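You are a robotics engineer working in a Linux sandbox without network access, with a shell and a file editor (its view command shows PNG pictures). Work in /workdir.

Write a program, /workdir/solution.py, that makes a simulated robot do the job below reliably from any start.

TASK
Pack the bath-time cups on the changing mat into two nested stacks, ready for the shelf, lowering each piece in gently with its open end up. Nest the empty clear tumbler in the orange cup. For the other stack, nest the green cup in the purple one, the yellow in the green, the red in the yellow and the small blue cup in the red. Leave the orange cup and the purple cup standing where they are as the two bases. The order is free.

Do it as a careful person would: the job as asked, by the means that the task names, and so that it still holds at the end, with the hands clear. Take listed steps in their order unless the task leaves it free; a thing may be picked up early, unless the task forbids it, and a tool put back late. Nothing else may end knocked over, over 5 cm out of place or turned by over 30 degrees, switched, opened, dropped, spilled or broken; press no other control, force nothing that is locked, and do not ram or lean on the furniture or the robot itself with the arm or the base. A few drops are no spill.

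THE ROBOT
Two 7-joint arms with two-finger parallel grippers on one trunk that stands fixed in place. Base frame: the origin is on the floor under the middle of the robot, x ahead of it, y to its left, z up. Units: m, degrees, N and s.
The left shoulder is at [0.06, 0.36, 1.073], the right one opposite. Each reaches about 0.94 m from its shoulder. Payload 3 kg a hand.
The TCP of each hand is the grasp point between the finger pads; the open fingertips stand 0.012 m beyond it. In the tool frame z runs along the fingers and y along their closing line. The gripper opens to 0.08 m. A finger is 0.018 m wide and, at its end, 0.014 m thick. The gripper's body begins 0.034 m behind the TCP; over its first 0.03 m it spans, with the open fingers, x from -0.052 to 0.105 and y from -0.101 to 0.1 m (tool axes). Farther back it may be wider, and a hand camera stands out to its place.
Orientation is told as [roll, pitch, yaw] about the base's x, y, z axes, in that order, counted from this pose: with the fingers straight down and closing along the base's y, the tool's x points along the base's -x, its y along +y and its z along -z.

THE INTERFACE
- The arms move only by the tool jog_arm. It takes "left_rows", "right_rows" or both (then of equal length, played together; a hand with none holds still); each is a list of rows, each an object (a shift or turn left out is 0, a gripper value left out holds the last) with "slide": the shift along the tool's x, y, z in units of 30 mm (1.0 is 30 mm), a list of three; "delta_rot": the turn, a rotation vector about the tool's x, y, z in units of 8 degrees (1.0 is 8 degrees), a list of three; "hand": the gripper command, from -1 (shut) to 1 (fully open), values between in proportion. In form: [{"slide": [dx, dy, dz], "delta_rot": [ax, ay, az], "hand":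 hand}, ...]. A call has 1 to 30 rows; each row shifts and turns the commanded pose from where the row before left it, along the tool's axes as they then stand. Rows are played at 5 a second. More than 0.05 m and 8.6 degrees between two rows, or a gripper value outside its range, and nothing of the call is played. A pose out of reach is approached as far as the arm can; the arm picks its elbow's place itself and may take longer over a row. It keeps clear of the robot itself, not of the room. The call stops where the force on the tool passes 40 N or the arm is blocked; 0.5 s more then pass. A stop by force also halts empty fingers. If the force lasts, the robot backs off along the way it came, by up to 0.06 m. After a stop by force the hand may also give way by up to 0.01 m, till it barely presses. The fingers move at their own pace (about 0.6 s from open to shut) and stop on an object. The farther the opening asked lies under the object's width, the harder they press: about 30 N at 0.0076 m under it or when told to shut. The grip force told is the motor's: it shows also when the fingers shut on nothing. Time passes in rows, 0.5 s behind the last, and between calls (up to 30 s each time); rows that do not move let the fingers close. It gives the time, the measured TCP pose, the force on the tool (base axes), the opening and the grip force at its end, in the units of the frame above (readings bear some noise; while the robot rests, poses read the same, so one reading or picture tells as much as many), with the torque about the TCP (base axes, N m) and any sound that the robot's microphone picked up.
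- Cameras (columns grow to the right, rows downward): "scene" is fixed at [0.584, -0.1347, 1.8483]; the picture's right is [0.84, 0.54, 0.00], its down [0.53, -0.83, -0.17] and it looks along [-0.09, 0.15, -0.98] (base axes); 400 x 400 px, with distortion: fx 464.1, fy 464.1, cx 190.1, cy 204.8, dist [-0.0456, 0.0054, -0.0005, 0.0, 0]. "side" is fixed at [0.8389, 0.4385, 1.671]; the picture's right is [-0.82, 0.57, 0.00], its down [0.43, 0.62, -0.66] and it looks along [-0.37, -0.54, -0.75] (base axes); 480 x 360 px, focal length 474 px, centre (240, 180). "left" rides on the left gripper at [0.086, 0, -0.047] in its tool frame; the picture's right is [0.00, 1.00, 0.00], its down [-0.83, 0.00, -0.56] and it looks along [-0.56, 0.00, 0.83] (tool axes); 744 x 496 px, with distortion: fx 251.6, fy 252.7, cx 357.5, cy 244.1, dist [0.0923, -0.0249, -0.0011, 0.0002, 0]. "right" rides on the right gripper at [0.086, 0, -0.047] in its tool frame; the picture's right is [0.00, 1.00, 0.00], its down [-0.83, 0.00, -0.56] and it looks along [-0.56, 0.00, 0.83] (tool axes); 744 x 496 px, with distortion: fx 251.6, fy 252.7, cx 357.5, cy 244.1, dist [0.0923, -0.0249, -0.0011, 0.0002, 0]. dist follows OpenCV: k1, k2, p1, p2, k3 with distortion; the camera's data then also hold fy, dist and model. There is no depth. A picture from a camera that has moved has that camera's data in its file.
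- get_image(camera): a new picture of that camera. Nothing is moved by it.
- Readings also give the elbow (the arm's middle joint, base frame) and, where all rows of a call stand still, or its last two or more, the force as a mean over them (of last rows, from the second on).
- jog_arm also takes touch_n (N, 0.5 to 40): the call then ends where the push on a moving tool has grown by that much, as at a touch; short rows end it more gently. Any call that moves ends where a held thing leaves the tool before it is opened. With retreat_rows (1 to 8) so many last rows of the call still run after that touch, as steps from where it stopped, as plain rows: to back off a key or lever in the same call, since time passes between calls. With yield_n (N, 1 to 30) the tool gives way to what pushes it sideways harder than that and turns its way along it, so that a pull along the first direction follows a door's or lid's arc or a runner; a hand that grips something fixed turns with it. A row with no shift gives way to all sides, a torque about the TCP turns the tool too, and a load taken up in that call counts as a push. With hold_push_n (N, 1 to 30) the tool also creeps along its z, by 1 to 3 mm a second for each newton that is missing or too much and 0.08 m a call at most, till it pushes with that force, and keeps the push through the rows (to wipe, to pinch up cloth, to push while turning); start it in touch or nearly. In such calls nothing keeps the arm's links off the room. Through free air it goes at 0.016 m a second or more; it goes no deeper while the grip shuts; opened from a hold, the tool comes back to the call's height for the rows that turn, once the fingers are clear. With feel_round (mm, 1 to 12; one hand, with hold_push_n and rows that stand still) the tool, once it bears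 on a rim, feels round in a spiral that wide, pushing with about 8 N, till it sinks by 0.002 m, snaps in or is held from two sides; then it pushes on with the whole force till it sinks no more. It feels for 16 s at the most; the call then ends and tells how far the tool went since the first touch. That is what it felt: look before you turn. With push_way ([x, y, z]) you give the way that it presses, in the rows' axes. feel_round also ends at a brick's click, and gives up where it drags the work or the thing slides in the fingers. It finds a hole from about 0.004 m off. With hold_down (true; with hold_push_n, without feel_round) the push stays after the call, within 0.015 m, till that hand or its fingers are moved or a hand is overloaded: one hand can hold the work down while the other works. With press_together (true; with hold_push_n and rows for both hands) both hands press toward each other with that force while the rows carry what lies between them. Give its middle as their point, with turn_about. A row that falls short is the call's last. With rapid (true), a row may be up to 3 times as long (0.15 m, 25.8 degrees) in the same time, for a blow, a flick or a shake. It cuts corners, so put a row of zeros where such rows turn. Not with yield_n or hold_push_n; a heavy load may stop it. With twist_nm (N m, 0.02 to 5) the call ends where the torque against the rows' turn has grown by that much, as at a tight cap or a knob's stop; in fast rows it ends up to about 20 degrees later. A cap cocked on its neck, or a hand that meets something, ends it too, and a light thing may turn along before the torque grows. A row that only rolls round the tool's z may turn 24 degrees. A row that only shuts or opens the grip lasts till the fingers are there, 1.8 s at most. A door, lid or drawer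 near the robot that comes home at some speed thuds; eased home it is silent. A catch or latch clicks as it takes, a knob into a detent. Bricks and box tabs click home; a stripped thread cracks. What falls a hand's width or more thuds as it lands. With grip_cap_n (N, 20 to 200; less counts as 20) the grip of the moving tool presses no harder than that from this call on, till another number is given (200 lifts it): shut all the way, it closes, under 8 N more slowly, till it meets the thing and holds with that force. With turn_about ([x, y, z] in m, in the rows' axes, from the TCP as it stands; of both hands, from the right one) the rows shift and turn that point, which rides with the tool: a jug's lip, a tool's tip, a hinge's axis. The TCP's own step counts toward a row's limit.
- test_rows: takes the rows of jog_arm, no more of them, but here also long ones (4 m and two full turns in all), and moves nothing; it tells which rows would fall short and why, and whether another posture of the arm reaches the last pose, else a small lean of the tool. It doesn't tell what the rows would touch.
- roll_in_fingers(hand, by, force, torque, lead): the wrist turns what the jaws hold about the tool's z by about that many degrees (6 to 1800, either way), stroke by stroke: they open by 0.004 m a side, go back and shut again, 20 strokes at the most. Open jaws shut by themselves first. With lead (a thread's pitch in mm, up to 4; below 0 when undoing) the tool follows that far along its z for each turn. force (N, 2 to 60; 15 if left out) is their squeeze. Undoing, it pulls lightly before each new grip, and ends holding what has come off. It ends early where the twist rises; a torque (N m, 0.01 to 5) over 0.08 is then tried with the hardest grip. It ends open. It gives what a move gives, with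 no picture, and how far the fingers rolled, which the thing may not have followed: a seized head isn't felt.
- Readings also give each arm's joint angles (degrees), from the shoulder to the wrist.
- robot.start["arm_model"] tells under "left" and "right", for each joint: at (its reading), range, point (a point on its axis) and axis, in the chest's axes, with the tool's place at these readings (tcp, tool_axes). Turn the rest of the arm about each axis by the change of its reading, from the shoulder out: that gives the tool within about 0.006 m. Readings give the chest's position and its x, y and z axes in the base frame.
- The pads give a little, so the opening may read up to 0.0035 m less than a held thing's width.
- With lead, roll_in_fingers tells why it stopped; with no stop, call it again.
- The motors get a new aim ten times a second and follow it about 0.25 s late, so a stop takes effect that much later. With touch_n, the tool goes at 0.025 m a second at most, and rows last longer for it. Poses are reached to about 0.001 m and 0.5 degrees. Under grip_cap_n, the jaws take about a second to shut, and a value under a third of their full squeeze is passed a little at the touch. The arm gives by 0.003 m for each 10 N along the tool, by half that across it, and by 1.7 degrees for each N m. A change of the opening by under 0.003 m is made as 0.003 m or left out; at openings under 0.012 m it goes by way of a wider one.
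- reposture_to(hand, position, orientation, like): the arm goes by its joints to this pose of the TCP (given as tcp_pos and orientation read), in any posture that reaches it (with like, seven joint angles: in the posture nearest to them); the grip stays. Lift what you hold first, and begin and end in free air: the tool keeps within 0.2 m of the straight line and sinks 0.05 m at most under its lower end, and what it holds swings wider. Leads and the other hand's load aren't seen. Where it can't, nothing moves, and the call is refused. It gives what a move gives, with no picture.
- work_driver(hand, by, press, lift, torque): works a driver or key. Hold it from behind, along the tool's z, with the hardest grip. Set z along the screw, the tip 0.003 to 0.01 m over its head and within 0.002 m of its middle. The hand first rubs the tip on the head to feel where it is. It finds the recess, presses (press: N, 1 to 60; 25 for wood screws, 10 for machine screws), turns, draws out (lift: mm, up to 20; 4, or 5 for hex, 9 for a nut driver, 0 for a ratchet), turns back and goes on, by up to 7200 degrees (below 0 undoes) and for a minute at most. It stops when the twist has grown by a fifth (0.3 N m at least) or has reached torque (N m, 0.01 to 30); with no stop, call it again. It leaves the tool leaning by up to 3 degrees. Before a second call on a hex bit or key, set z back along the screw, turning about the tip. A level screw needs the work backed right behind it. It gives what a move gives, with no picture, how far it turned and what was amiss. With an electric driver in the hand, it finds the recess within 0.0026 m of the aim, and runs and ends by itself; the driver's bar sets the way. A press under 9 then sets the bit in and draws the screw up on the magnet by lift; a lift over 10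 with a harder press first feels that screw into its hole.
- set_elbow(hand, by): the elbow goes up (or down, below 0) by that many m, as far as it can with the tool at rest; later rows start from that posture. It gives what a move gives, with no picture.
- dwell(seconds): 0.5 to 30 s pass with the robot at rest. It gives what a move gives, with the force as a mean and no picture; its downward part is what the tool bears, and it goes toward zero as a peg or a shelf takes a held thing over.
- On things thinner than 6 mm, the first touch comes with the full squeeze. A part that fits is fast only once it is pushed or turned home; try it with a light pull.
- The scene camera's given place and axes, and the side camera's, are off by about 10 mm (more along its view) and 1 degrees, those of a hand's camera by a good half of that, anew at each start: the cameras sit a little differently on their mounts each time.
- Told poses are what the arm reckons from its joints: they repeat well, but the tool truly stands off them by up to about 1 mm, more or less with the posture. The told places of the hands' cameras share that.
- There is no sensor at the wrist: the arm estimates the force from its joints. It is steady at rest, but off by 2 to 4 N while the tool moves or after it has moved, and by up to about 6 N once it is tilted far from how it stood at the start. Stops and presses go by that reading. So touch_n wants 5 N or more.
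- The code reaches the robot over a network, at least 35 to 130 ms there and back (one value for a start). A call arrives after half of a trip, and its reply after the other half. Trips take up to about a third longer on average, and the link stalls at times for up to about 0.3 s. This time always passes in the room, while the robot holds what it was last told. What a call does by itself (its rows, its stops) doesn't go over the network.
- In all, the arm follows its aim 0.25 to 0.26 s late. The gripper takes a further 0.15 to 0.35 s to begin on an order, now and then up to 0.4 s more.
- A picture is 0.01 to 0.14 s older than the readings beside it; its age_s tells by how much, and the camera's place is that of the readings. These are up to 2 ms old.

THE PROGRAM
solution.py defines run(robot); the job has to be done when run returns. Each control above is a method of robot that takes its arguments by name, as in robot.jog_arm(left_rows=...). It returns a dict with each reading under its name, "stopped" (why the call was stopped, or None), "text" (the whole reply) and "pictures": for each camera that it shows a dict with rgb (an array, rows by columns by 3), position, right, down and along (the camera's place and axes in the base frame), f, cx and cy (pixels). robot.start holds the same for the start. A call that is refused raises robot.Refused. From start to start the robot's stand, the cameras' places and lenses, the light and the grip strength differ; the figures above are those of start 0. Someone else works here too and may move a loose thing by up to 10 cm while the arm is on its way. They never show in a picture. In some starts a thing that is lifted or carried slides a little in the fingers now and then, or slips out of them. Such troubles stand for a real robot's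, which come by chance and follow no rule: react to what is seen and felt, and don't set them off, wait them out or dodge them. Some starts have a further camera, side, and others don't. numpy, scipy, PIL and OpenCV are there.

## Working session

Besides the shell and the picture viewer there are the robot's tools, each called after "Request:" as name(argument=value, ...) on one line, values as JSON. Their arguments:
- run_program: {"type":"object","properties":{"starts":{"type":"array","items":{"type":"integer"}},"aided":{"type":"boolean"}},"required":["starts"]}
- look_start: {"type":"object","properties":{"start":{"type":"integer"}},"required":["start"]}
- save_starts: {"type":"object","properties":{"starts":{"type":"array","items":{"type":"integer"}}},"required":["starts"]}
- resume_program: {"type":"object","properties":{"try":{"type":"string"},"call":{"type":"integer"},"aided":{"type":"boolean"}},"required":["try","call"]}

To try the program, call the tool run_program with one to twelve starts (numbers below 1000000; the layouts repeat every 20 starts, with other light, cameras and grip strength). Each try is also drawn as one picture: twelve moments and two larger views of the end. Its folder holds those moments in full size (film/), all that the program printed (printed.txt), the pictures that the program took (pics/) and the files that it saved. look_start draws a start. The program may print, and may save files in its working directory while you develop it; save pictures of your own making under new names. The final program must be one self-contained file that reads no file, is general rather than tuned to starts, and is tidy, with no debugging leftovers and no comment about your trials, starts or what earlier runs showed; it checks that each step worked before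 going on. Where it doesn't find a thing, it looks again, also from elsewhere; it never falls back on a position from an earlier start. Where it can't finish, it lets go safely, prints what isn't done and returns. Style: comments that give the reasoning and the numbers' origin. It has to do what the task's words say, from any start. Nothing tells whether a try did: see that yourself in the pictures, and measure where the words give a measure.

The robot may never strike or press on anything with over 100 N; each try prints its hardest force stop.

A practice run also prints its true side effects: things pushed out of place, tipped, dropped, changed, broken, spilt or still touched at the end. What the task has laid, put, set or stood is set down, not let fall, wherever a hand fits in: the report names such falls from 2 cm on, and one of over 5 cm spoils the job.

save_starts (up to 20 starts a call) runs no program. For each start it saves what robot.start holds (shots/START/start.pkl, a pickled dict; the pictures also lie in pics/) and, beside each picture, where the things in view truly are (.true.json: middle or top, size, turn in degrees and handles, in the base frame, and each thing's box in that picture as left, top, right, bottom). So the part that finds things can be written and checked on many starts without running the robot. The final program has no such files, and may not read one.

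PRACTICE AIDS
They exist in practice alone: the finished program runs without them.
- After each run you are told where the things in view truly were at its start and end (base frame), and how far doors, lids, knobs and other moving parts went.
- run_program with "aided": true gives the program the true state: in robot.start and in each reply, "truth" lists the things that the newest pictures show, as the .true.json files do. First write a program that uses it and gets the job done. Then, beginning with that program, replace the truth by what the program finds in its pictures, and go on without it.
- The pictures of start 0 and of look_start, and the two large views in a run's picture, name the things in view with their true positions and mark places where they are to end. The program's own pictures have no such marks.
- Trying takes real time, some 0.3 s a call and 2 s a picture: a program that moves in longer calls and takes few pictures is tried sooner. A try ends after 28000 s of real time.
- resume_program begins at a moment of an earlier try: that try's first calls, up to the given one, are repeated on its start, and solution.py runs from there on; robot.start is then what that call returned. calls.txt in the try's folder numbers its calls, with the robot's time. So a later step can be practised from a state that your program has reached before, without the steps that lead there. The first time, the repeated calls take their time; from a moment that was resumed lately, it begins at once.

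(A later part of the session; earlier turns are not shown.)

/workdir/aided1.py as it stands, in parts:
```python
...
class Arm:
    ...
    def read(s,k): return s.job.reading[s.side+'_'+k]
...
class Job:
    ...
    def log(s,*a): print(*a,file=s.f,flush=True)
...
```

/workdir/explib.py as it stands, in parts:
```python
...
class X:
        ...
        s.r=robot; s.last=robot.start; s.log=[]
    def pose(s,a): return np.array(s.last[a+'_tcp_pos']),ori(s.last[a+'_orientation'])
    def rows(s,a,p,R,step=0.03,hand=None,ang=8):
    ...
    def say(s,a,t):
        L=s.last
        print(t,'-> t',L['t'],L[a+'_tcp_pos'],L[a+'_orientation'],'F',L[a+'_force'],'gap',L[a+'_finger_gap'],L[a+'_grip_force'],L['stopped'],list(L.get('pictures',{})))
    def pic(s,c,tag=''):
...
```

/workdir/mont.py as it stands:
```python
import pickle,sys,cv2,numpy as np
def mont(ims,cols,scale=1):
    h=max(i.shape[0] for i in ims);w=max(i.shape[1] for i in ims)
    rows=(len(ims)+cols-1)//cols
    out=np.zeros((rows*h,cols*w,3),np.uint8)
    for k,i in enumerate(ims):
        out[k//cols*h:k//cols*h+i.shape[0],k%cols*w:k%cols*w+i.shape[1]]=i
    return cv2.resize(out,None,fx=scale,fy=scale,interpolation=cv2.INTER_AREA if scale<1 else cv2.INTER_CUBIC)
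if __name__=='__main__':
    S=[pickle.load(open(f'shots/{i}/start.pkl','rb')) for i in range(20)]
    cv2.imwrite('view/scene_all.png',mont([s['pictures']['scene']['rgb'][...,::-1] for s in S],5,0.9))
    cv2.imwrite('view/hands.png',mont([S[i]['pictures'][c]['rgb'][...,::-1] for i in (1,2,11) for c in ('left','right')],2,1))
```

```bash
cd /workdir; grep -A22 "== move red" runs/006_start7/log.txt | cut -c1-330 | sed 's/; the commanded.*got//' | sed -n '1,26p'; grep -h "seat" runs/006_*/log.txt | grep -v look | awk '{print $1,$3,$5,$NF}' | tr '\n' ';'; grep "jog\|truth" runs/006_start7/log.txt | grep -B3 -A3 "truth yellow" | cut -c1-120 | head -12
```

```text
== move red yellow
plan 1.779812801930524 -30 -30 -25 [0.    0.    0.038] 0.07100000000000001 1.007
  jog 70.1 [0.2898, -0.3299, 1.0263] [0.0, 24.8, -29.9] gap 0.0707 0.0 F [-0.6, 1.9, 0.7] q [-8.5, -42.4, 6.0, 161.1, 14.4, 84.3, 20.7] None []
 look hover red
     truth red [ 0.261 -0.319  0.929] tilt 0 yaw -91.0 rel tcp [-0.0288  0.0109 -0.0573]
== move red yellow
plan 2.2190271675536546 0 -30 -25 [0.    0.    0.038] 0.07100000000000001 1.007
  jog 72.3 [0.2612, -0.319, 1.0275] [-0.2, 25.2, 0.1] gap 0.0707 0.1 F [0.9, 1.0, 1.3] q [1.0, -45.5, 6.9, 162.4, 6.8, 88.3, 3.0] None []
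 look hover red
     truth red [ 0.23  -0.308  0.929] tilt 0 yaw -91.0 rel tcp [-0.0312  0.011  -0.0585]
== move red yellow
plan 3.9736565671033954 20 30 -30 [0.    0.    0.038] 0.07100000000000001 1.007
  jog 74.2 [0.2299, -0.308, 1.0271] [0.0, 29.6, 19.8] gap 0.0707 0.0 F [0.9, 1.2, 1.9] q [8.9, -48.0, 8.8, 163.9, 3.3, 93.3, -7.4] None []
 look hover red
  jog 77.6 [0.2306, -0.3076, 0.9702] [0.2, 30.1, 19.8] gap 0.0707 0.1 F [2.3, 1.8, 0.9] q [8.1, -42.2, 10.8, 169.4, 4.7, 82.4, -7.4] stopped in row 7 (right hand): the force on the tool changed by as much as was asked []
 look touched red
  jog 78.6 [0.2299, -0.3083, 1.0271] [0.2, 30.0, 20.2] gap 0.0707 0.1 F [0.1, 1.8, 1.5] q [8.2, -47.8, 9.5, 163.7, 3.4, 93.6, -8.1] None []
 look up
== move red yellow
plan 3.9736565671033954 20 30 -30 [0.    0.    0.038] 0.07100000000000001 1.007
  jog 80.2 [0.2297, -0.3078, 1.0266] [-0.4, 30.1, 20.0] gap 0.0707 0.0 F [1.4, 3.1, 0.8] q [8.4, -47.6, 9.7, 163.7, 3.3, 93.5, -7.7] None []
 look hover red
  jog 83.5 [0.2298, -0.3073, 0.9702] [0.3, 29.9, 20.3] gap 0.0707 0.0 F [2.5, 0.2, 1.7] q [8.6, -42.4, 10.4, 169.6, 4.5, 82.3, -7.5] stopped in row 6 (right hand): the force on the tool changed by as much as was asked []
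 look touched red
  jog 84.5 [0.2298, -0.309, 1.0265] [-0.3, 29.9, 19.5] gap 0.0707 0.1 F [1.4, 0.9, 2.0] q [8.4, -47.9, 9.3, 163.9, 3.3, 93.4, -7.4] None []
 look up
tumbler -30 -15 0.0;green -40 0 0.004;yellow -50 0 0.004;red -30 -25 0.007;blue -10 -20 0.006;tumbler 30 50 0.0;green 40 15 0.007;yellow 30 10 0.008;red 40 10 0.006;blue 30 10 0.006;tumbler 30 50 0.0;green 40 15 0.006;yellow 30 10 0.009;red 50 10 0.007;blue 30 10 0.008;tumbler -30 0 0.0;green 0 0 0.004;yellow 0 0 0.004;red 0 0 0.005;blue 0 0 0.005;tumbler -40 5 0.0;green 0 0 0.004;yellow 0 10 0.006;red 0 0 0.007;blue 0 0 0.005;tumbler -30 -15 0.0;green -40 0 0.004;yellow -40 0 0.004;red -30 -25 0.023;blue -10 -20 0.007;tumbler -30 0 0.0;green 0 0 0.004;yellow 0 0 0.005;red 0 0 0.005;blue 0 0 0.004;tumbler -30 -15 0.029;green -40 0 0.003;yellow -40 0 0.0;  jog 55.4 [0.4003, -0.5098, 0.9666] [0.2, 0.1, -50.1] gap 0.0798 0.1 F [-0.9, 1.7, 1.1] q [-26.5, -21.5, 2.9, 158.3, 1.
  jog 57.5 [0.4003, -0.5097, 0.967] [-0.1, -0.1, -49.7] gap 0.0593 20.8 F [0.0, 2.9, -0.5] q [-26.6, -21.6, 3.1, 158.3, 
  jog 59.5 [0.3997, -0.5098, 1.0357] [0.0, 0.0, -50.0] gap 0.0589 17.6 F [-0.2, 3.0, -2.1] q [-26.4, -29.0, 2.5, 153.1, 
     truth yellow [ 0.4   -0.51   0.992] tilt 1 yaw -89.0 rel tcp [ 0.0003 -0.0002 -0.0037]
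  jog 61.4 [0.4207, -0.4102, 1.0363] [0.0, 0.4, -40.3] gap 0.0589 17.4 F [-0.9, 2.8, -0.4] q [-17.5, -30.7, 9.4, 153.8, 
     truth yellow [ 0.421 -0.409  0.993] tilt 1 yaw -79.0 rel tcp [ 0.0003  0.0012 -0.0033]
  jog 62.3 [0.4198, -0.4107, 1.0357] [0.0, -0.3, -39.7] gap 0.0589 18.0 F [-0.5, 1.9, -1.0] q [-17.5, -31.2, 9.3, 154.4,
  jog 65.5 [0.4199, -0.4111, 0.9923] [0.0, -0.2, -40.1] gap 0.0589 17.4 F [-0.4, 1.8, -0.3] q [-17.5, -26.8, 9.9, 158.0,
     truth yellow [ 0.42  -0.411  0.949] tilt 1 yaw -79.0 rel tcp [ 0.0001  0.0001 -0.0033]
  jog 66.6 [0.4199, -0.4111, 0.9922] [0.0, -0.2, -40.1] gap 0.0779 0.0 F [-0.2, 1.9, -0.5] q [-17.5, -26.7, 9.9, 158.0, 
  jog 68.0 [0.4197, -0.4112, 1.0626] [-0.1, 0.3, -40.0] gap 0.0779 0.0 F [0.5, 2.7, 1.7] q [-17.3, -32.7, 8.6, 151.3, 5.
  jog 70.1 [0.2898, -0.3299, 1.0263] [0.0, 24.8, -29.9] gap 0.0707 0.0 F [-0.6, 1.9, 0.7] q [-8.5, -42.4, 6.0, 161.1, 14
```

```bash
cd /workdir; f(){ sed 's/; the commanded.*got//; s/ q \[[^]]*\]//; s/stopped in row/row/' | cut -c1-200; }; grep -A22 "== move tumbler" runs/006_start7/log.txt | f | sed -n '6,22p'; echo;  grep -A20 "== move red" runs/006_start4/log.txt | f | sed -n '7,20p'; python3 -c "
import pickle,cv2
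from mont import mont
L=pickle.load(open('runs/006_start7/data.pkl','rb'))
M=pickle.load(open('runs/006_start4/data.pkl','rb'))
g=lambda L,t:[l for l in L if l['tag']==t][0]['pic']['rgb'][...,::-1]
ims=[g(L,'seated tumbler'),g(L,'touched red'),g(M,'seated red'),g(M,'over tumbler')]
cv2.imwrite('view/a.png',mont(ims,2))
"
```

```text
 look around tumbler
  jog 21.3 [0.2807, -0.4896, 1.0157] [0.1, 15.0, -29.8] gap 0.0623 17.4 F [-0.7, 0.8, 0.2] None []
  jog 22.9 [0.2805, -0.49, 1.0737] [0.0, 14.9, -30.4] gap 0.0623 16.9 F [-3.2, 2.6, 0.0] None []
 look lifted tumbler
     truth tumbler [ 0.28  -0.49   0.988] tilt 0 yaw -91.0 rel tcp [-0.0005  0.      0.0188]
  jog 26.3 [0.5398, -0.4092, 1.0739] [-0.2, 15.0, -30.0] gap 0.0623 17.3 F [-1.6, 0.7, 1.1] None []
 look over tumbler
     truth tumbler [ 0.54  -0.409  0.988] tilt 0 yaw -90.0 rel tcp [0.0002 0.0002 0.0186]
  jog 27.2 [0.5402, -0.41, 1.0734] [-0.2, 15.0, -30.0] gap 0.0623 17.2 F [-2.6, 1.1, 1.5] None []
  jog 29.4 [0.5399, -0.4103, 1.0493] [-0.2, 15.0, -30.0] gap 0.0623 17.1 F [-1.2, 2.5, -2.0] row 8 (right hand): the force on the tool changed by as much as was asked []
 look seated tumbler
     truth tumbler [ 0.539 -0.41   0.962] tilt 0 yaw -90.0 rel tcp [-0.0009  0.0003  0.0182]
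  jog 30.7 [0.5399, -0.4102, 1.0494] [-0.2, 15.0, -30.0] gap 0.0802 0.2 F [-1.8, 2.9, -0.8] None []
  jog 32.1 [0.5395, -0.4109, 1.1192] [0.6, 15.0, -29.8] gap 0.0802 0.2 F [-0.4, 2.4, 0.3] None []
 look after tumbler
     truth tumbler [ 0.538 -0.411  0.934] tilt 0 yaw -94.0 rel tcp [-0.0015 -0.0001 -0.0807]
tumbler h -30 t -15 seat [-0.002 -0.001  0.005] 0 fell 0.029

  jog 79.9 [0.2908, -0.3302, 0.9666] [0.0, 24.7, -30.1] gap 0.0536 18.1 F [2.6, 0.3, 3.4] None []
  jog 81.7 [0.2905, -0.3304, 1.0453] [0.2, 25.0, -30.0] gap 0.0536 18.0 F [1.4, 0.0, 1.1] None []
 look lifted red
     truth red [ 0.29  -0.33   1.008] tilt 0 yaw -90.0 rel tcp [-0.0005  0.0004  0.0027]
  jog 84.0 [0.42, -0.4094, 1.0453] [-0.3, 25.1, -30.3] gap 0.0536 17.8 F [2.1, 0.8, -0.2] None []
 look over red
     truth red [ 0.42  -0.409  1.008] tilt 1 yaw -90.0 rel tcp [0.     0.0004 0.0027]
  jog 84.9 [0.4199, -0.4106, 1.0448] [0.2, 25.0, -29.5] gap 0.0536 17.9 F [1.5, 2.1, -0.6] None []
  jog 87.2 [0.4194, -0.4103, 1.019] [0.2, 25.0, -30.0] gap 0.0536 18.2 F [0.4, -1.3, 2.6] row 9 (right hand): the force on the tool changed by as much as was asked []
 look seated red
     truth red [ 0.419 -0.41   0.982] tilt 0 yaw -90.0 rel tcp [-0.0004  0.0003  0.003 ]
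  jog 88.3 [0.4195, -0.4103, 1.019] [0.2, 25.0, -30.0] gap 0.0706 0.1 F [0.5, -1.3, 2.7] None []
  jog 89.7 [0.4198, -0.4103, 1.0892] [-0.3, 25.1, -30.3] gap 0.0706 0.1 F [2.1, 0.0, 0.5] None []
 look after red
```

View /workdir/view/a.png

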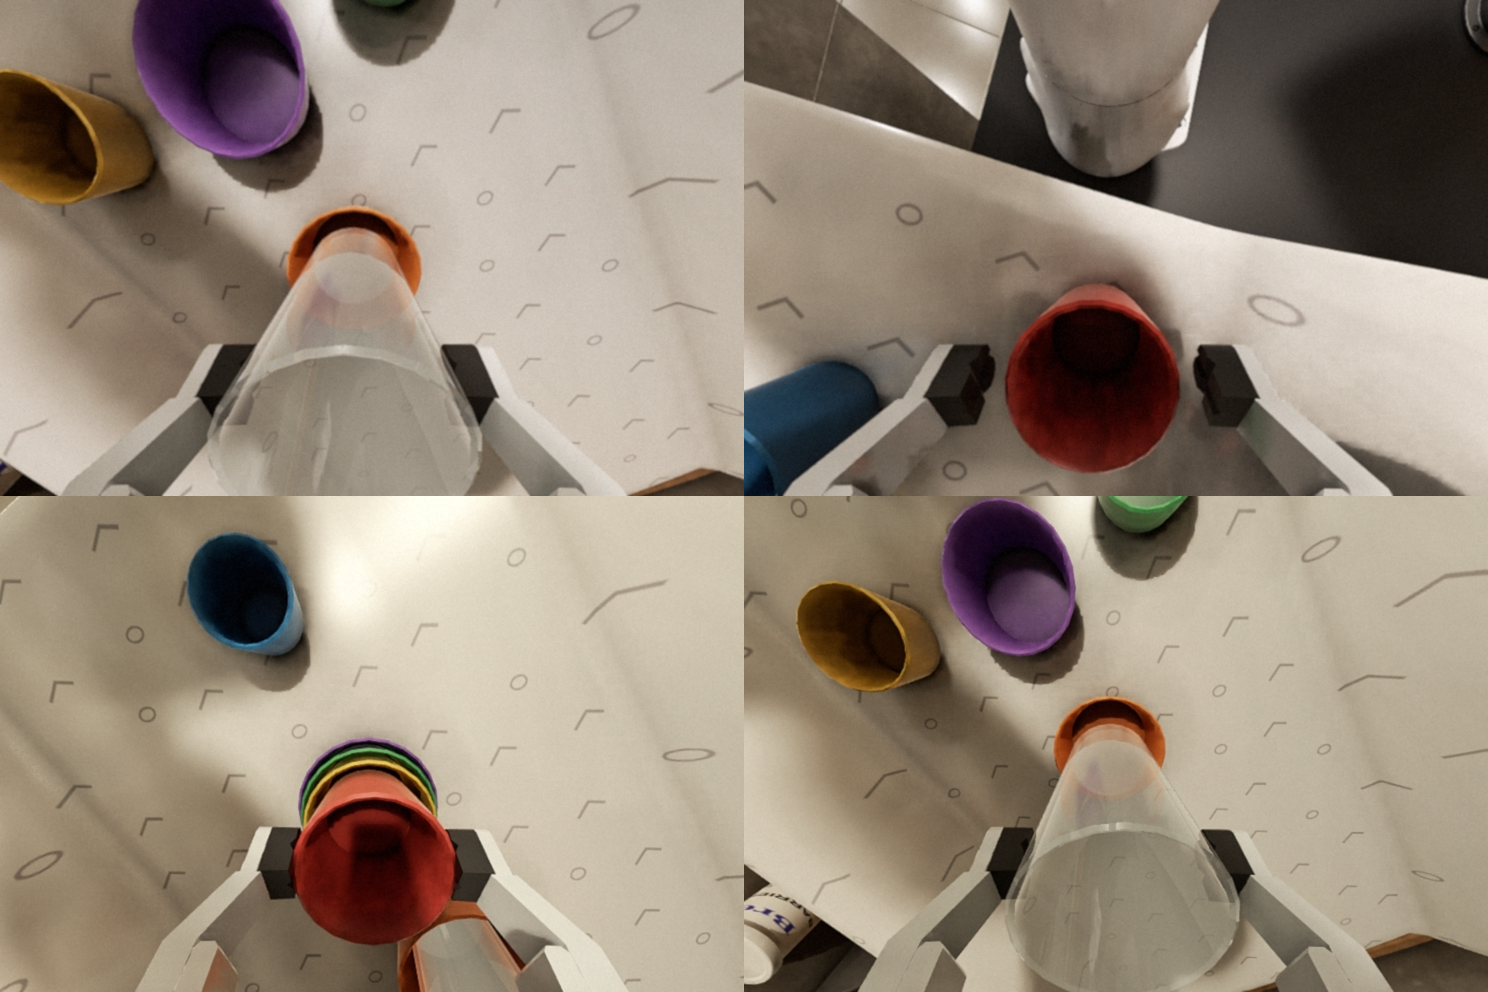

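```bash
cd /workdir
cat > ds.py <<'E'
import pickle,glob,json,numpy as np,cv2
WIDTH={'orange':.083,'purple':.076,'green':.069,'yellow':.062,'red':.055,'blue':.048,'tumbler':.064}
HEIGHT={n:.04 for n in WIDTH}; HEIGHT['tumbler']=.105
def tru(L):
    th={}
    for t in L:
        if t['name'] in('stacking cup','toothbrush glass'):
            n=min(WIDTH,key=lambda n:abs(WIDTH[n]-t['size'][0])+abs(HEIGHT[n]-t['size'][2]))
            th[n]=np.array(t['centre'])-[0,0,HEIGHT[n]/2]
        if t['name']=='changing mat': th['mat']=np.array(t['centre'][:2]+[t['yaw']])
    return th
def start(i):
    s=pickle.load(open(f'shots/{i}/start.pkl','rb')); th={}
    for f in glob.glob(f'shots/{i}/pics/*.true.json'): th.update(tru(json.load(open(f))['things']))
    if 'mat' not in th: th['mat']=np.array([0.898,-0.007,-87])
    return s,th
def proj(pic,P):
    q=(np.asarray(P)-pic['position'])@np.array([pic['right'],pic['down'],pic['along']]).T
    x,y=q[...,0]/q[...,2],q[...,1]/q[...,2]
    k1,k2,p1,p2,k3=pic.get('dist',np.zeros(5)); r=x*x+y*y; g=1+k1*r+k2*r*r
    return np.stack([pic['f']*(x*g+2*p1*x*y+p2*(r+2*x*x))+pic['cx'],pic.get('fy',pic['f'])*(y*g+p1*(r+2*y*y)+2*p2*x*y)+pic['cy']],-1)
E
cat > col.py <<'E'
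from ds import *
import collections
H=collections.defaultdict(list)
def wb(rgb):
    f=cv2.GaussianBlur(rgb,(0,0),0.8).astype(np.float32); v=f.max(2); s=1-f.min(2)/(v+1)
    m=(s<0.3)&(v<250); m&=v>np.percentile(v[m],60)
    w=np.median(f[m],0); return f/w*w.mean()/255,w
def do(pic,th):
    f,w=wb(pic['rgb']); hsv=cv2.cvtColor(f,cv2.COLOR_RGB2HSV); H['w'].append(w/w.mean())
    for n in list(WIDTH)[:6]:
        if n not in th: continue
        a=np.linspace(0,6.28,24); P=np.vstack([th[n]+np.c_[np.cos(a)*r,np.sin(a)*r,0*a+z] for r,z in((WIDTH[n]*0.3,0.04),(WIDTH[n]*0.2,0.005))])
        if (((P-pic['position'])@pic['along'])/np.linalg.norm(P-pic['position'],axis=1)).min()<0.6: continue
        m=np.zeros(f.shape[:2],np.uint8); cv2.fillConvexPoly(m,cv2.convexHull(proj(pic,P).astype(np.int32)),1)
        x=hsv[(m>0)&(hsv[...,1]>0.3)&(hsv[...,2]>0.08)]
        if len(x)>max(60,0.9*m.sum()):
            h=(x[:,0]+30)%360-30; H[n].append([*np.percentile(h,[5,50,95]),*np.percentile(x[:,1],[5,50]),*np.percentile(x[:,2],[5,50])])
for i in range(20):
    s,th=start(i)
    for c,p in s['pictures'].items(): do(p,th)
for f in glob.glob('runs/00[456]*/data.pkl'):
    for d in pickle.load(open(f,'rb'))[:4]: do(d['pic'],tru(d['truth']))
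np.set_printoptions(precision=2,suppress=True,linewidth=200)
for n,v in H.items():
    v=np.array(v); print(n,len(v),np.percentile(v,2,axis=0),np.median(v,0),np.percentile(v,98,axis=0))
E
python3 col.py
```

```text
w 128 [1.01 0.99 0.91] [1.05 1.   0.95] [1.09 1.02 0.98]
orange 108 [ 4.41  9.43 18.48  0.54  0.71  0.12  0.18] [17.27 20.22 22.56  0.68  0.81  0.36  0.59] [19.79 22.29 27.57  0.9   0.94  0.64  0.78]
purple 87 [267.98 271.16 274.63   0.34   0.42   0.09   0.18] [274.84 276.91 280.1    0.44   0.54   0.2    0.38] [279.27 283.08 295.59   0.52   0.66   0.37   0.5 ]
green 91 [109.71 122.74 125.88   0.34   0.38   0.1    0.28] [121.49 126.98 129.34   0.4    0.56   0.16   0.35] [128.97 131.75 133.51   0.53   0.6    0.32   0.51]
red 104 [-0.48  1.7   4.14  0.37  0.53  0.09  0.17] [0.9  3.99 5.93 0.56 0.78 0.17 0.44] [ 3.7   5.7  10.27  0.72  0.94  0.39  0.62]
blue 58 [204.07 206.66 208.41   0.38   0.52   0.09   0.2 ] [206.51 208.76 218.06   0.48   0.74   0.13   0.36] [208.75 211.69 226.49   0.67   0.83   0.3    0.5 ]
yellow 89 [17.85 26.88 35.89  0.38  0.66  0.09  0.15] [29.7  37.26 41.65  0.62  0.8   0.21  0.45] [37.27 41.04 47.81  0.86  0.93  0.5   0.69]
```

```bash
cd /workdir; cat > col2.py <<'E'
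from ds import *
from mont import mont
import sys
def wb(rgb):
    f=cv2.GaussianBlur(rgb,(0,0),0.8).astype(np.float32); v=f.max(2); s=1-f.min(2)/(v+1)
    m=(s<0.3)&(v<250); m&=v>np.percentile(v[m],60)
    w=np.median(f[m],0); return f/w
import collections
H=collections.defaultdict(list)
for fn in glob.glob('runs/00[456]*/data.pkl'):
    for d in pickle.load(open(fn,'rb'))[:5]:
        pic=d['pic'];th=tru(d['truth']);f=wb(pic['rgb']); hsv=cv2.cvtColor(f,cv2.COLOR_RGB2HSV)
        for n in ('red','orange','yellow'):
            if n not in th: continue
            a=np.linspace(0,6.28,24); P=np.vstack([th[n]+np.c_[np.cos(a)*r,np.sin(a)*r,0*a+z] for r,z in((WIDTH[n]*0.4,0.04),(WIDTH[n]*0.3,0.005))])
            if (((P-pic['position'])@pic['along'])/np.linalg.norm(P-pic['position'],axis=1)).min()<0.6: continue
            m=np.zeros(f.shape[:2],np.uint8); cv2.fillConvexPoly(m,cv2.convexHull(proj(pic,P).astype(np.int32)),1)
            x=hsv[(m>0)&(hsv[...,1]>0.3)]; H[n].append(x[::5])
for n,v in H.items():
    v=np.vstack(v); h=(v[:,0]+30)%360-30
    print(n,[ (round(lo,2),*np.percentile(h[(v[:,2]>lo)&(v[:,2]<=hi)],[3,50,97]).round().astype(int).tolist()) for lo,hi in zip([.05,.1,.15,.2,.3,.4,.5,.7,.9],[.1,.15,.2,.3,.4,.5,.7,.9,1.5])])
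E
python3 col2.py
```

```text
red [(0.05, -4, 3, 7), (0.1, -2, 2, 6), (0.15, -1, 2, 9), (0.2, 0, 1, 7), (0.3, 0, 2, 8), (0.4, 2, 4, 8), (0.5, 3, 5, 8), (0.7, 3, 5, 7), (0.9, 3, 5, 8)]
orange [(0.05, 3, 29, 42), (0.1, 2, 19, 43), (0.15, 4, 8, 33), (0.2, 7, 11, 16), (0.3, 11, 16, 21), (0.4, 13, 19, 22), (0.5, 17, 20, 22), (0.7, 19, 21, 24), (0.9, 22, 25, 29)]
yellow [(0.05, 10, 18, 24), (0.1, 16, 22, 27), (0.15, 21, 26, 30), (0.2, 25, 31, 35), (0.3, 30, 35, 37), (0.4, 33, 36, 38), (0.5, 35, 37, 39), (0.7, 37, 40, 45), (0.9, 42, 46, 48)]
```

```bash
cd /workdir; python3 -c "
import pickle,cv2,numpy as np
from mont import mont
ims=[]
for r in ('006_start2','006_start7','006_start14'):
    L=pickle.load(open(f'runs/{r}/data.pkl','rb'))
    im=L[1]['pic']['rgb'][...,::-1]
    ims.append(cv2.resize(im[300:430,170:300],None,fx=3.5,fy=3.5,interpolation=cv2.INTER_CUBIC))
from ds import *
for r,k in (('006_start2',0),('006_start7',2),('006_start14',4),('006_start5',4),('006_start17',1),('006_start3',5)):
    L=pickle.load(open(f'runs/{r}/data.pkl','rb')); d=L[k]
    u=proj(d['pic'],tru(d['truth'])['tumbler']+[0,0,.065]).astype(int); w=100 if k<4 else 160
    im=cv2.getRectSubPix(d['pic']['rgb'][...,::-1].copy(),(2*w,2*w),(float(u[0]),float(u[1]))).astype(np.float32)
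    m=np.median(im); ims.append(cv2.resize(np.clip((im-m)*2.5+140,0,255).astype(np.uint8),(455,455),interpolation=cv2.INTER_CUBIC))
cv2.imwrite('view/a.png',mont(ims,3))
"
```

```text
(no output)
```

View /workdir/view/a.png

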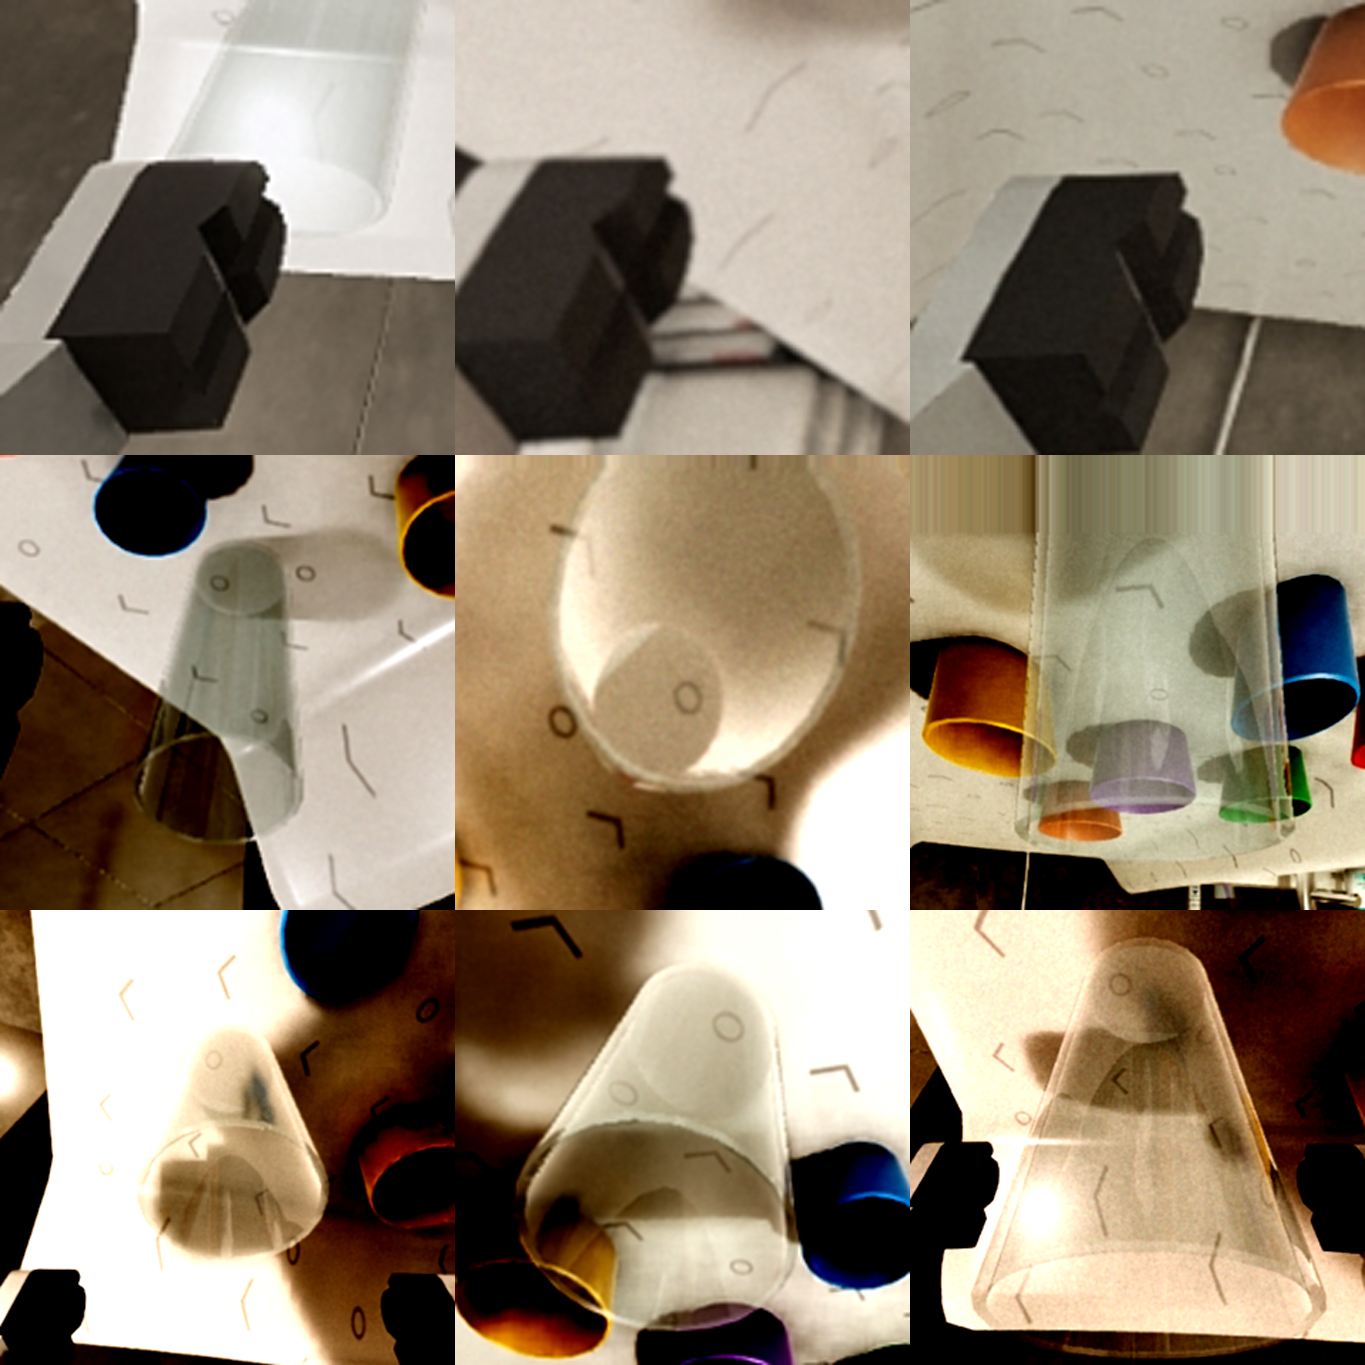

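```bash
cd /workdir; cat > p1_head.py <<'E'
import cv2
import numpy as np
from scipy.optimize import least_squares, minimize
from scipy.spatial.transform import Rotation

UP = np.array([0.0, 0.0, 1.0])

# Every piece is a cut cone: radius at the foot, radius at the rim, height (m).
SHAPES = {
    "orange": (0.031, 0.040, 0.040),
    "purple": (0.029, 0.037, 0.040),
    "green": (0.026, 0.0335, 0.040),
    "yellow": (0.023, 0.030, 0.040),
    "red": (0.021, 0.027, 0.040),
    "blue": (0.018, 0.0235, 0.040),
    "tumbler": (0.024, 0.031, 0.105),
}
CUPS = [name for name in SHAPES if name != "tumbler"]
E
cat > p2_vision.py <<'E'


def unit(vectors):
    return vectors / (np.linalg.norm(vectors, axis=-1, keepdims=True) + 1e-12)


def turned(vectors, rotation_vector):
    return Rotation.from_rotvec(rotation_vector).apply(vectors)


class Piece:
    """A cup or the tumbler: the middle of its foot, and its axis from foot to rim."""

    def __init__(self, name, foot, axis=UP):
        self.name = name
        self.foot = np.array(foot, float)
        self.axis = unit(np.array(axis, float))
        self.foot_radius, self.rim_radius, self.height = SHAPES[name]

    @property
    def rim(self):
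        return self.foot + self.height * self.axis

    @property
    def middle(self):
        return self.foot + self.height / 2 * self.axis

    @property
    def lean(self):
        """Degrees off upright."""
        return np.degrees(np.arccos(np.clip(self.axis[2], -1, 1)))

    def distance(self, points):
        """Distance of points from the piece taken as solid; below 0 inside it."""
        along = (points - self.foot) @ self.axis
        off_axis = np.linalg.norm(points - self.foot - along[..., None] * self.axis, axis=-1)
        side = off_axis - np.interp(along, [0, self.height], [self.foot_radius, self.rim_radius])
        end = np.maximum(-along, along - self.height)
        return np.where((side > 0) & (end > 0), np.hypot(side, end), np.maximum(side, end))


def colour_labels(balanced):
    """Index into CUPS for each pixel, -1 where it has no cup's colour."""
    hue, saturation, value = cv2.split(cv2.cvtColor(balanced, cv2.COLOR_RGB2HSV))
    hue = (hue + 30) % 360 - 30
    # In shade the warm colours drift toward red, so their borders follow the brightness.
    # They lie midway between the hues measured on the red, orange and yellow cups.
    red_end = np.interp(value, [0.15, 0.35, 0.5, 1.0], [5, 9.5, 12, 14])
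    orange_end = np.interp(value, [0.07, 0.17, 0.35, 0.6, 1.0], [11, 17, 26, 29, 35])
    # The mat's shadows are brownish, so warm colours need more saturation to count.
    warm, cool = saturation > 0.42, saturation > 0.25
    regions = {
        "red": warm & (hue > -15) & (hue < red_end),
        "orange": warm & (hue >= red_end) & (hue < orange_end),
        "yellow": warm & (hue >= orange_end) & (hue < 62),
        "green": cool & (hue > 85) & (hue < 160),
        "blue": cool & (hue > 190) & (hue < 240),
        "purple": cool & (hue > 252) & (hue < 315),
    }
    labels = np.full(hue.shape, -1, np.int8)
    for name, region in regions.items():
        labels[region & (value > 0.05)] = CUPS.index(name)
    return labels


def finger_points(gap):
    """Corners of the two fingers in tool axes: 14 mm thick at the tip, 26 mm at the root."""
    return np.array([[[x, side * (gap / 2 + depth * thick), z]
                      for z, thick in ((0.012, 0.014), (-0.004, 0.015), (-0.02, 0.022), (-0.034, 0.026))
                      for x in (-0.01, 0.0, 0.01) for depth in (0, 0.5, 1)] for side in (-1, 1)])


class View:
    """One picture with its camera. For a hand's camera, tool is (place, axes, opening)."""

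    def __init__(self, picture, mount=np.zeros(6), tool=None):
        self.told_position = np.array(picture["position"], float)
        self.told_axes = np.array([picture["right"], picture["down"], picture["along"]], float)
        self.focal = np.array([picture["f"], picture.get("fy", picture["f"])], float)
        self.centre = np.array([picture["cx"], picture["cy"]], float)
        self.dist = np.array(picture.get("dist", np.zeros(5)), float)
        self.tool = tool
        self.set_mount(mount)

        # The mat is the largest bright, pale thing in view: it serves as white.
        smooth = cv2.GaussianBlur(np.asarray(picture["rgb"], np.float32), (0, 0), 0.8)
        coarse = smooth[::4, ::4].reshape(-1, 3)
        brightness = coarse.max(1)
        pale = coarse.min(1) >= 0.7 * brightness
        if pale.sum() < 50:
            pale[:] = True
        white = np.median(coarse[pale & (brightness >= np.percentile(brightness[pale], 60))], axis=0)
        self.image = (smooth / np.maximum(white, 1)).astype(np.float32)
        self.labels = colour_labels(self.image)
        self._edges = {}

        self.clear = np.ones(self.labels.shape, np.float32)
        if tool is not None:
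            place, axes, gap = tool
            for finger in finger_points(gap):
                pixels = self.project(finger @ axes.T + place)
                cv2.fillConvexPoly(self.clear, cv2.convexHull(pixels.astype(np.int32)), 0)
        self.clear = cv2.erode(self.clear, np.ones((9, 9)), borderValue=0)

    def set_mount(self, mount):
        """mount: how the camera truly sits, as a shift and a turn in its told axes."""
        self.position = self.told_position + mount[:3] @ self.told_axes
        self.axes = Rotation.from_rotvec(mount[3:]).as_matrix().T @ self.told_axes

    def project(self, points):
        """Pixels of points; those far outside the field come out far outside the picture."""
        local = (points - self.position) @ self.axes.T
        depth = np.maximum(local[..., 2], 1e-4)
        x, y = local[..., 0] / depth, local[..., 1] / depth
        k1, k2, p1, p2, k3 = self.dist
        # The lens polynomial folds back beyond the picture's corners (r = 1.8).
        r2 = np.minimum(x * x + y * y, 3.3)
        gain = 1 + r2 * (k1 + r2 * (k2 + r2 * k3))
        bent = np.stack([x * gain + p2 * r2, y * gain + p1 * r2], -1)
        bent += 2 * np.clip(p2 * x + p1 * y, -0.01, 0.01)[..., None] * np.stack([x, y], -1)
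        return np.clip(bent * self.focal + self.centre, -5000, 5000)

    def rays(self, pixels):
        matrix = np.array([[self.focal[0], 0, self.centre[0]], [0, self.focal[1], self.centre[1]], [0, 0, 1]])
        flat = cv2.undistortPoints(np.asarray(pixels, float).reshape(-1, 1, 2), matrix, self.dist)[:, 0]
        return unit(np.c_[flat, np.ones(len(flat))] @ self.axes)

    @staticmethod
    def sample(image, pixels):
        """Values of an image at an array (rows, columns, 2) of pixels; 0 outside it."""
        return cv2.remap(image, pixels.astype(np.float32), None, cv2.INTER_LINEAR)

    def edges(self, blur):
        """Direction of edges as a doubled angle, of length 0 in grain and 1 on any clear edge.

        Counting faint and strong edges alike lets the tumbler's stand up to the cups'.
        """
        if blur not in self._edges:
            logged = np.log(self.image + 0.1)
            dx, dy = cv2.Sobel(logged, -1, 1, 0), cv2.Sobel(logged, -1, 0, 1)
            xx, yy, xy = (dx * dx).sum(2), (dy * dy).sum(2), (dx * dy).sum(2)
            grain = np.median((xx + yy)[self.image[..., 1] > 0.6])
            field = np.dstack([xx - yy, 2 * xy]) / (xx + yy + 3 * grain + 1e-4)[..., None]
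            self._edges[blur] = cv2.GaussianBlur(field.astype(np.float32), (0, 0), blur)
        return self._edges[blur]


def outline(view, piece, shifts=np.zeros((1, 3)), count=48):
    """The lines of a piece as a view sees it, for each of several shifts of the piece.

    Returns points, their pixels, outward normals in the picture, and which points show.
    An opaque cup shows its silhouette; the tumbler shows its whole rim and foot as well.
    """
    across = unit(np.cross(piece.axis, [1, 0, 0] if abs(piece.axis[0]) < 0.8 else [0, 1, 0]))
    frame = np.array([across, np.cross(piece.axis, across), piece.axis])
    feet = piece.foot + shifts
    eye = (view.position - feet) @ frame.T
    taper = (piece.rim_radius - piece.foot_radius) / piece.height
    bearing = np.arctan2(eye[:, 1], eye[:, 0])[:, None]
    # The wall faces the eye within this angle of the eye's bearing, and grazes there.
    cosine = ((piece.foot_radius + taper * eye[:, 2]) / (np.hypot(eye[:, 0], eye[:, 1]) + 1e-9))[:, None]
    graze = np.arccos(np.clip(cosine, -1, 1))

    ring = (np.arange(count) + 0.5) * 2 * np.pi / count - np.pi
    steps = int(count * piece.height / (2 * np.pi * piece.rim_radius))
    line = (np.arange(steps) + 0.5) / steps
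    ones = np.ones((len(feet), 1))
    angle = bearing + np.hstack([ones * ring, ones * ring[::2], graze + 0 * line, -graze + 0 * line])
    level = np.r_[np.ones(count), np.zeros(count // 2), line, line] * piece.height
    on_wall = np.arange(len(level)) >= count + count // 2
    facing = np.abs(angle - bearing) < graze
    cap_facing = np.where(level > 0, eye[:, 2:] > piece.height, eye[:, 2:] < 0)
    shows = np.where(on_wall, np.abs(cosine) < 1, (facing != cap_facing) | (piece.name == "tumbler"))

    radial = np.stack([np.cos(angle), np.sin(angle), 0 * angle], -1) @ frame
    points = (feet[:, None] + level[:, None] * piece.axis
              + (piece.foot_radius + taper * level)[:, None] * radial)
    tangents = np.where(on_wall[:, None], piece.axis + taper * radial, np.cross(piece.axis, radial))
    pixels = view.project(points)
    normals = unit(view.project(points + 1e-4 * tangents) - pixels)[..., ::-1] * [1, -1]
    outward = pixels - view.project(piece.middle + shifts)[:, None]
    normals *= np.where((normals * outward).sum(-1) < 0, -1, 1)[..., None]
    return points, pixels, normals, shows & (view.sample(view.clear, pixels) > 0.99)


def unhidden(view, points, others):
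    """Which points the camera sees past the other pieces (marched in 4 mm steps)."""
    march = points[:, None] + unit(view.position - points)[:, None] * np.arange(0, 0.2, 0.004)[:, None]
    seen = np.ones(len(points), bool)
    for other in others:
        seen &= other.distance(march).min(1) > 0.0015
    return seen


def find_borders(view, region, pixels, normals, reach):
    """Where a region (0 to 1) ends along each outward normal, within reach pixels.

    Returns the border's pixels, set on the steepest change of colour, and which were found.
    """
    offsets = np.arange(-reach - 4, reach + 4.1, 0.5)
    lines = pixels[:, None] + normals[:, None] * offsets[:, None]
    inside = view.sample(region, lines)
    step_shape = np.r_[np.ones(6), 0, -np.ones(6)][None] / 6
    step = cv2.filter2D(inside, -1, step_shape) * (np.abs(offsets) <= reach)
    best = np.argmax(np.minimum(step, 0.8) - 0.01 * np.abs(offsets) + 0.1 * step, axis=1)
    slope = np.linalg.norm(np.gradient(view.sample(view.image, lines), axis=1), axis=2)
    weight = slope * (np.abs(offsets - offsets[best, None]) <= 3)
    weight = np.maximum(weight - 0.5 * weight.max(1, keepdims=True), 0) + 1e-12
    borders = pixels + normals * ((weight * offsets).sum(1) / weight.sum(1))[:, None]
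    found = step[np.arange(len(best)), best] > 0.6
    return borders, found & (view.sample(view.clear, borders[None])[0] > 0.99)


def match_cup(view, cup, others, reach):
    """Pairs the cup's expected outline with its colour's border in the picture.

    Returns the paired points, border pixels and normals, and how many points should show.
    """
    points, pixels, normals, shows = (part[0] for part in outline(view, cup))
    shows = shows & unhidden(view, points, others)
    region = (view.labels == CUPS.index(cup.name)).astype(np.float32)
    borders, found = find_borders(view, region, pixels, normals, reach)
    keep = shows & found
    return points[keep], borders[keep], normals[keep], shows.sum()


def misfit(view, points, borders, normals):
    return ((view.project(points) - borders) * normals).sum(1)


def fit_cup(views, cup, others=(), freedom=3, reaches=(14, 7, 3)):
    """Fits a cup to its outline. freedom: 2 slides it, 3 also lifts it, 5 also leans it.

    Returns the cup, the share of its outline that the pictures confirm, and that count.
    """
    for reach in reaches:
        matches = [(view, *match_cup(view, cup, others, reach)) for view in views]
        if sum(len(match[1]) for match in matches) < 8:
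            return cup, 0.0, 0

        def moved(change, points):
            change = np.r_[change, np.zeros(6 - freedom)]
            return turned(points - cup.middle, change[3:]) + cup.middle + change[:3]

        def residuals(change):
            # The weak pull to the last pose (1 px for 10 mm or 10 degrees) steadies short arcs.
            return np.concatenate([misfit(view, moved(change, points), borders, normals)
                                   for view, points, borders, normals, _ in matches if len(points)]
                                  + [change / [0.01, 0.01, 0.01, 0.17, 0.17][:freedom]])

        result = least_squares(residuals, np.zeros(freedom), loss="cauchy", f_scale=reach / 4,
                               x_scale=[0.001, 0.001, 0.001, 0.03, 0.03][:freedom], max_nfev=12)
        foot, rim = moved(result.x, np.array([cup.foot, cup.rim]))
        cup = Piece(cup.name, foot, rim - foot)
    confirmed = int((np.abs(result.fun[:-freedom]) < 1.5).sum())
    return cup, confirmed / max(sum(match[4] for match in matches), 1), confirmed
E
cat > fitdim.py <<'E'
exec(open('p1_head.py').read()+open('p2_vision.py').read())
import pickle,glob,ds,time
def ori(rpy): return Rotation.from_euler('xyz',rpy,degrees=True).as_matrix()@np.diag([-1.,1,-1])
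def mkview(d,mount=np.zeros(6)):
    r=d['reading'];a=d['side']
    return View(d['pic'],mount,(np.array(r[a+'_tcp_pos']),ori(r[a+'_orientation']),r[a+'_finger_gap']))
if __name__=='__main__':
  res=[];mounts={}
  for fn in sorted(glob.glob('runs/00[456]*/data.pkl')):
    L=pickle.load(open(fn,'rb'))[:5]; th={}
    for d in L: th.update(ds.tru(d['truth']))
    V=[mkview(d) for d in L]; M=[]; t0=time.time()
    for v in V:
        P={n:Piece(n,th[n]) for n in SHAPES}
        for n in CUPS:
            oth=[p for m,p in P.items() if m!=n]
            c,sh,k=fit_cup([v],P[n],oth,3)
            if k>15 and sh>0.5:
                pts,b,nr,_=match_cup(v,c,oth,3); rel=pts-c.foot
                M.append((v,n,rel,b,nr))
    def f(x):
        out=[]
        for v in V: v.set_mount(x[:6])
        for v,n,rel,b,nr in M:
            i=CUPS.index(n); s=rel[:,2:]/0.04; rad=unit(rel*[1,1,0])
            out.append(misfit(v,th[n]+rel+rad*(x[6+i]*(1-s)+x[12+i]*s)+UP*s*x[18],b,nr)+x[19])
        return np.concatenate(out+[x[18:19]/0.0002,x[19:]/0.3])
    r=least_squares(f,np.zeros(20),loss='cauchy',f_scale=0.7,x_scale=0.001)
    print(fn[5:16],len(M),'mount',(r.x[:3]*1000).round(1),np.degrees(r.x[3:6]).round(2),'mad',np.median(abs(r.fun)).round(2),'h,bias',round(r.x[18]*1000,2),r.x[19].round(2),round(time.time()-t0,1))
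    res.append(r.x); mounts[fn]=r.x[:6]
  res=np.array(res)
  for i,n in enumerate(CUPS): print(n,(SHAPES[n][0]+np.median(res[:,6+i])).round(4),(SHAPES[n][1]+np.median(res[:,12+i])).round(4),res[:,6+i].std().round(4),res[:,12+i].std().round(4))
  pickle.dump(mounts,open('mounts.pkl','wb'))
E
python3 fitdim.py
```

```text
004_start0/ 27 mount [-5.4  4.   0.2] [-0.35  0.77 -0.22] mad 0.61 h,bias 0.03 -0.89 1.1
004_start1/ 29 mount [-6.5 -2.9 -0.5] [ 0.09  0.12 -0.4 ] mad 0.57 h,bias 0.07 -1.24 1.2
004_start11 29 mount [ 3.6  3.9 -4. ] [ 0.07  0.12 -0.45] mad 0.59 h,bias 0.13 -0.9 1.1
005_start11 27 mount [ 5.2  3.7 -2.6] [-0.08 -0.04 -0.16] mad 0.49 h,bias -0.1 -0.38 1.1
006_start1/ 29 mount [-6.6 -2.9  0.1] [ 0.15  0.18 -0.36] mad 0.62 h,bias -0.09 -1.6 2.4
006_start14 27 mount [-2.9 -3.7  6.4] [-0.06  0.22 -0.15] mad 0.42 h,bias 0.1 -0.12 1.0
006_start17 27 mount [ 0.7 -5.7  6.3] [-0.25  0.03 -1.08] mad 0.54 h,bias 0.3 0.02 0.9
006_start2/ 27 mount [-0.4 -5.2  3.7] [-0.53 -0.24 -0.34] mad 0.54 h,bias -0.04 -0.68 1.2
006_start3/ 27 mount [-2.7  4.   1.7] [ 0.25 -0.1  -0.07] mad 0.54 h,bias 0.81 -0.45 1.1
006_start4/ 29 mount [-5.3 -0.  -1.4] [-0.3   0.05 -0.52] mad 0.45 h,bias -0.3 -0.6 1.3
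006_start5/ 27 mount [-4.2 -0.6  0.6] [-0.54  0.74 -0.95] mad 0.59 h,bias -0.01 -0.68 1.2
006_start7/ 28 mount [ 4.  -1.4  7.4] [-0.31 -0.46 -0.1 ] mad 0.47 h,bias -0.34 -1.17 1.0
orange 0.0356 0.0417 0.0011 0.0006
purple 0.031 0.0379 0.0007 0.0004
green 0.0295 0.0343 0.002 0.0003
yellow 0.0273 0.0308 0.001 0.0005
red 0.0234 0.0273 0.0006 0.0003
blue 0.0201 0.0237 0.0015 0.0003
```

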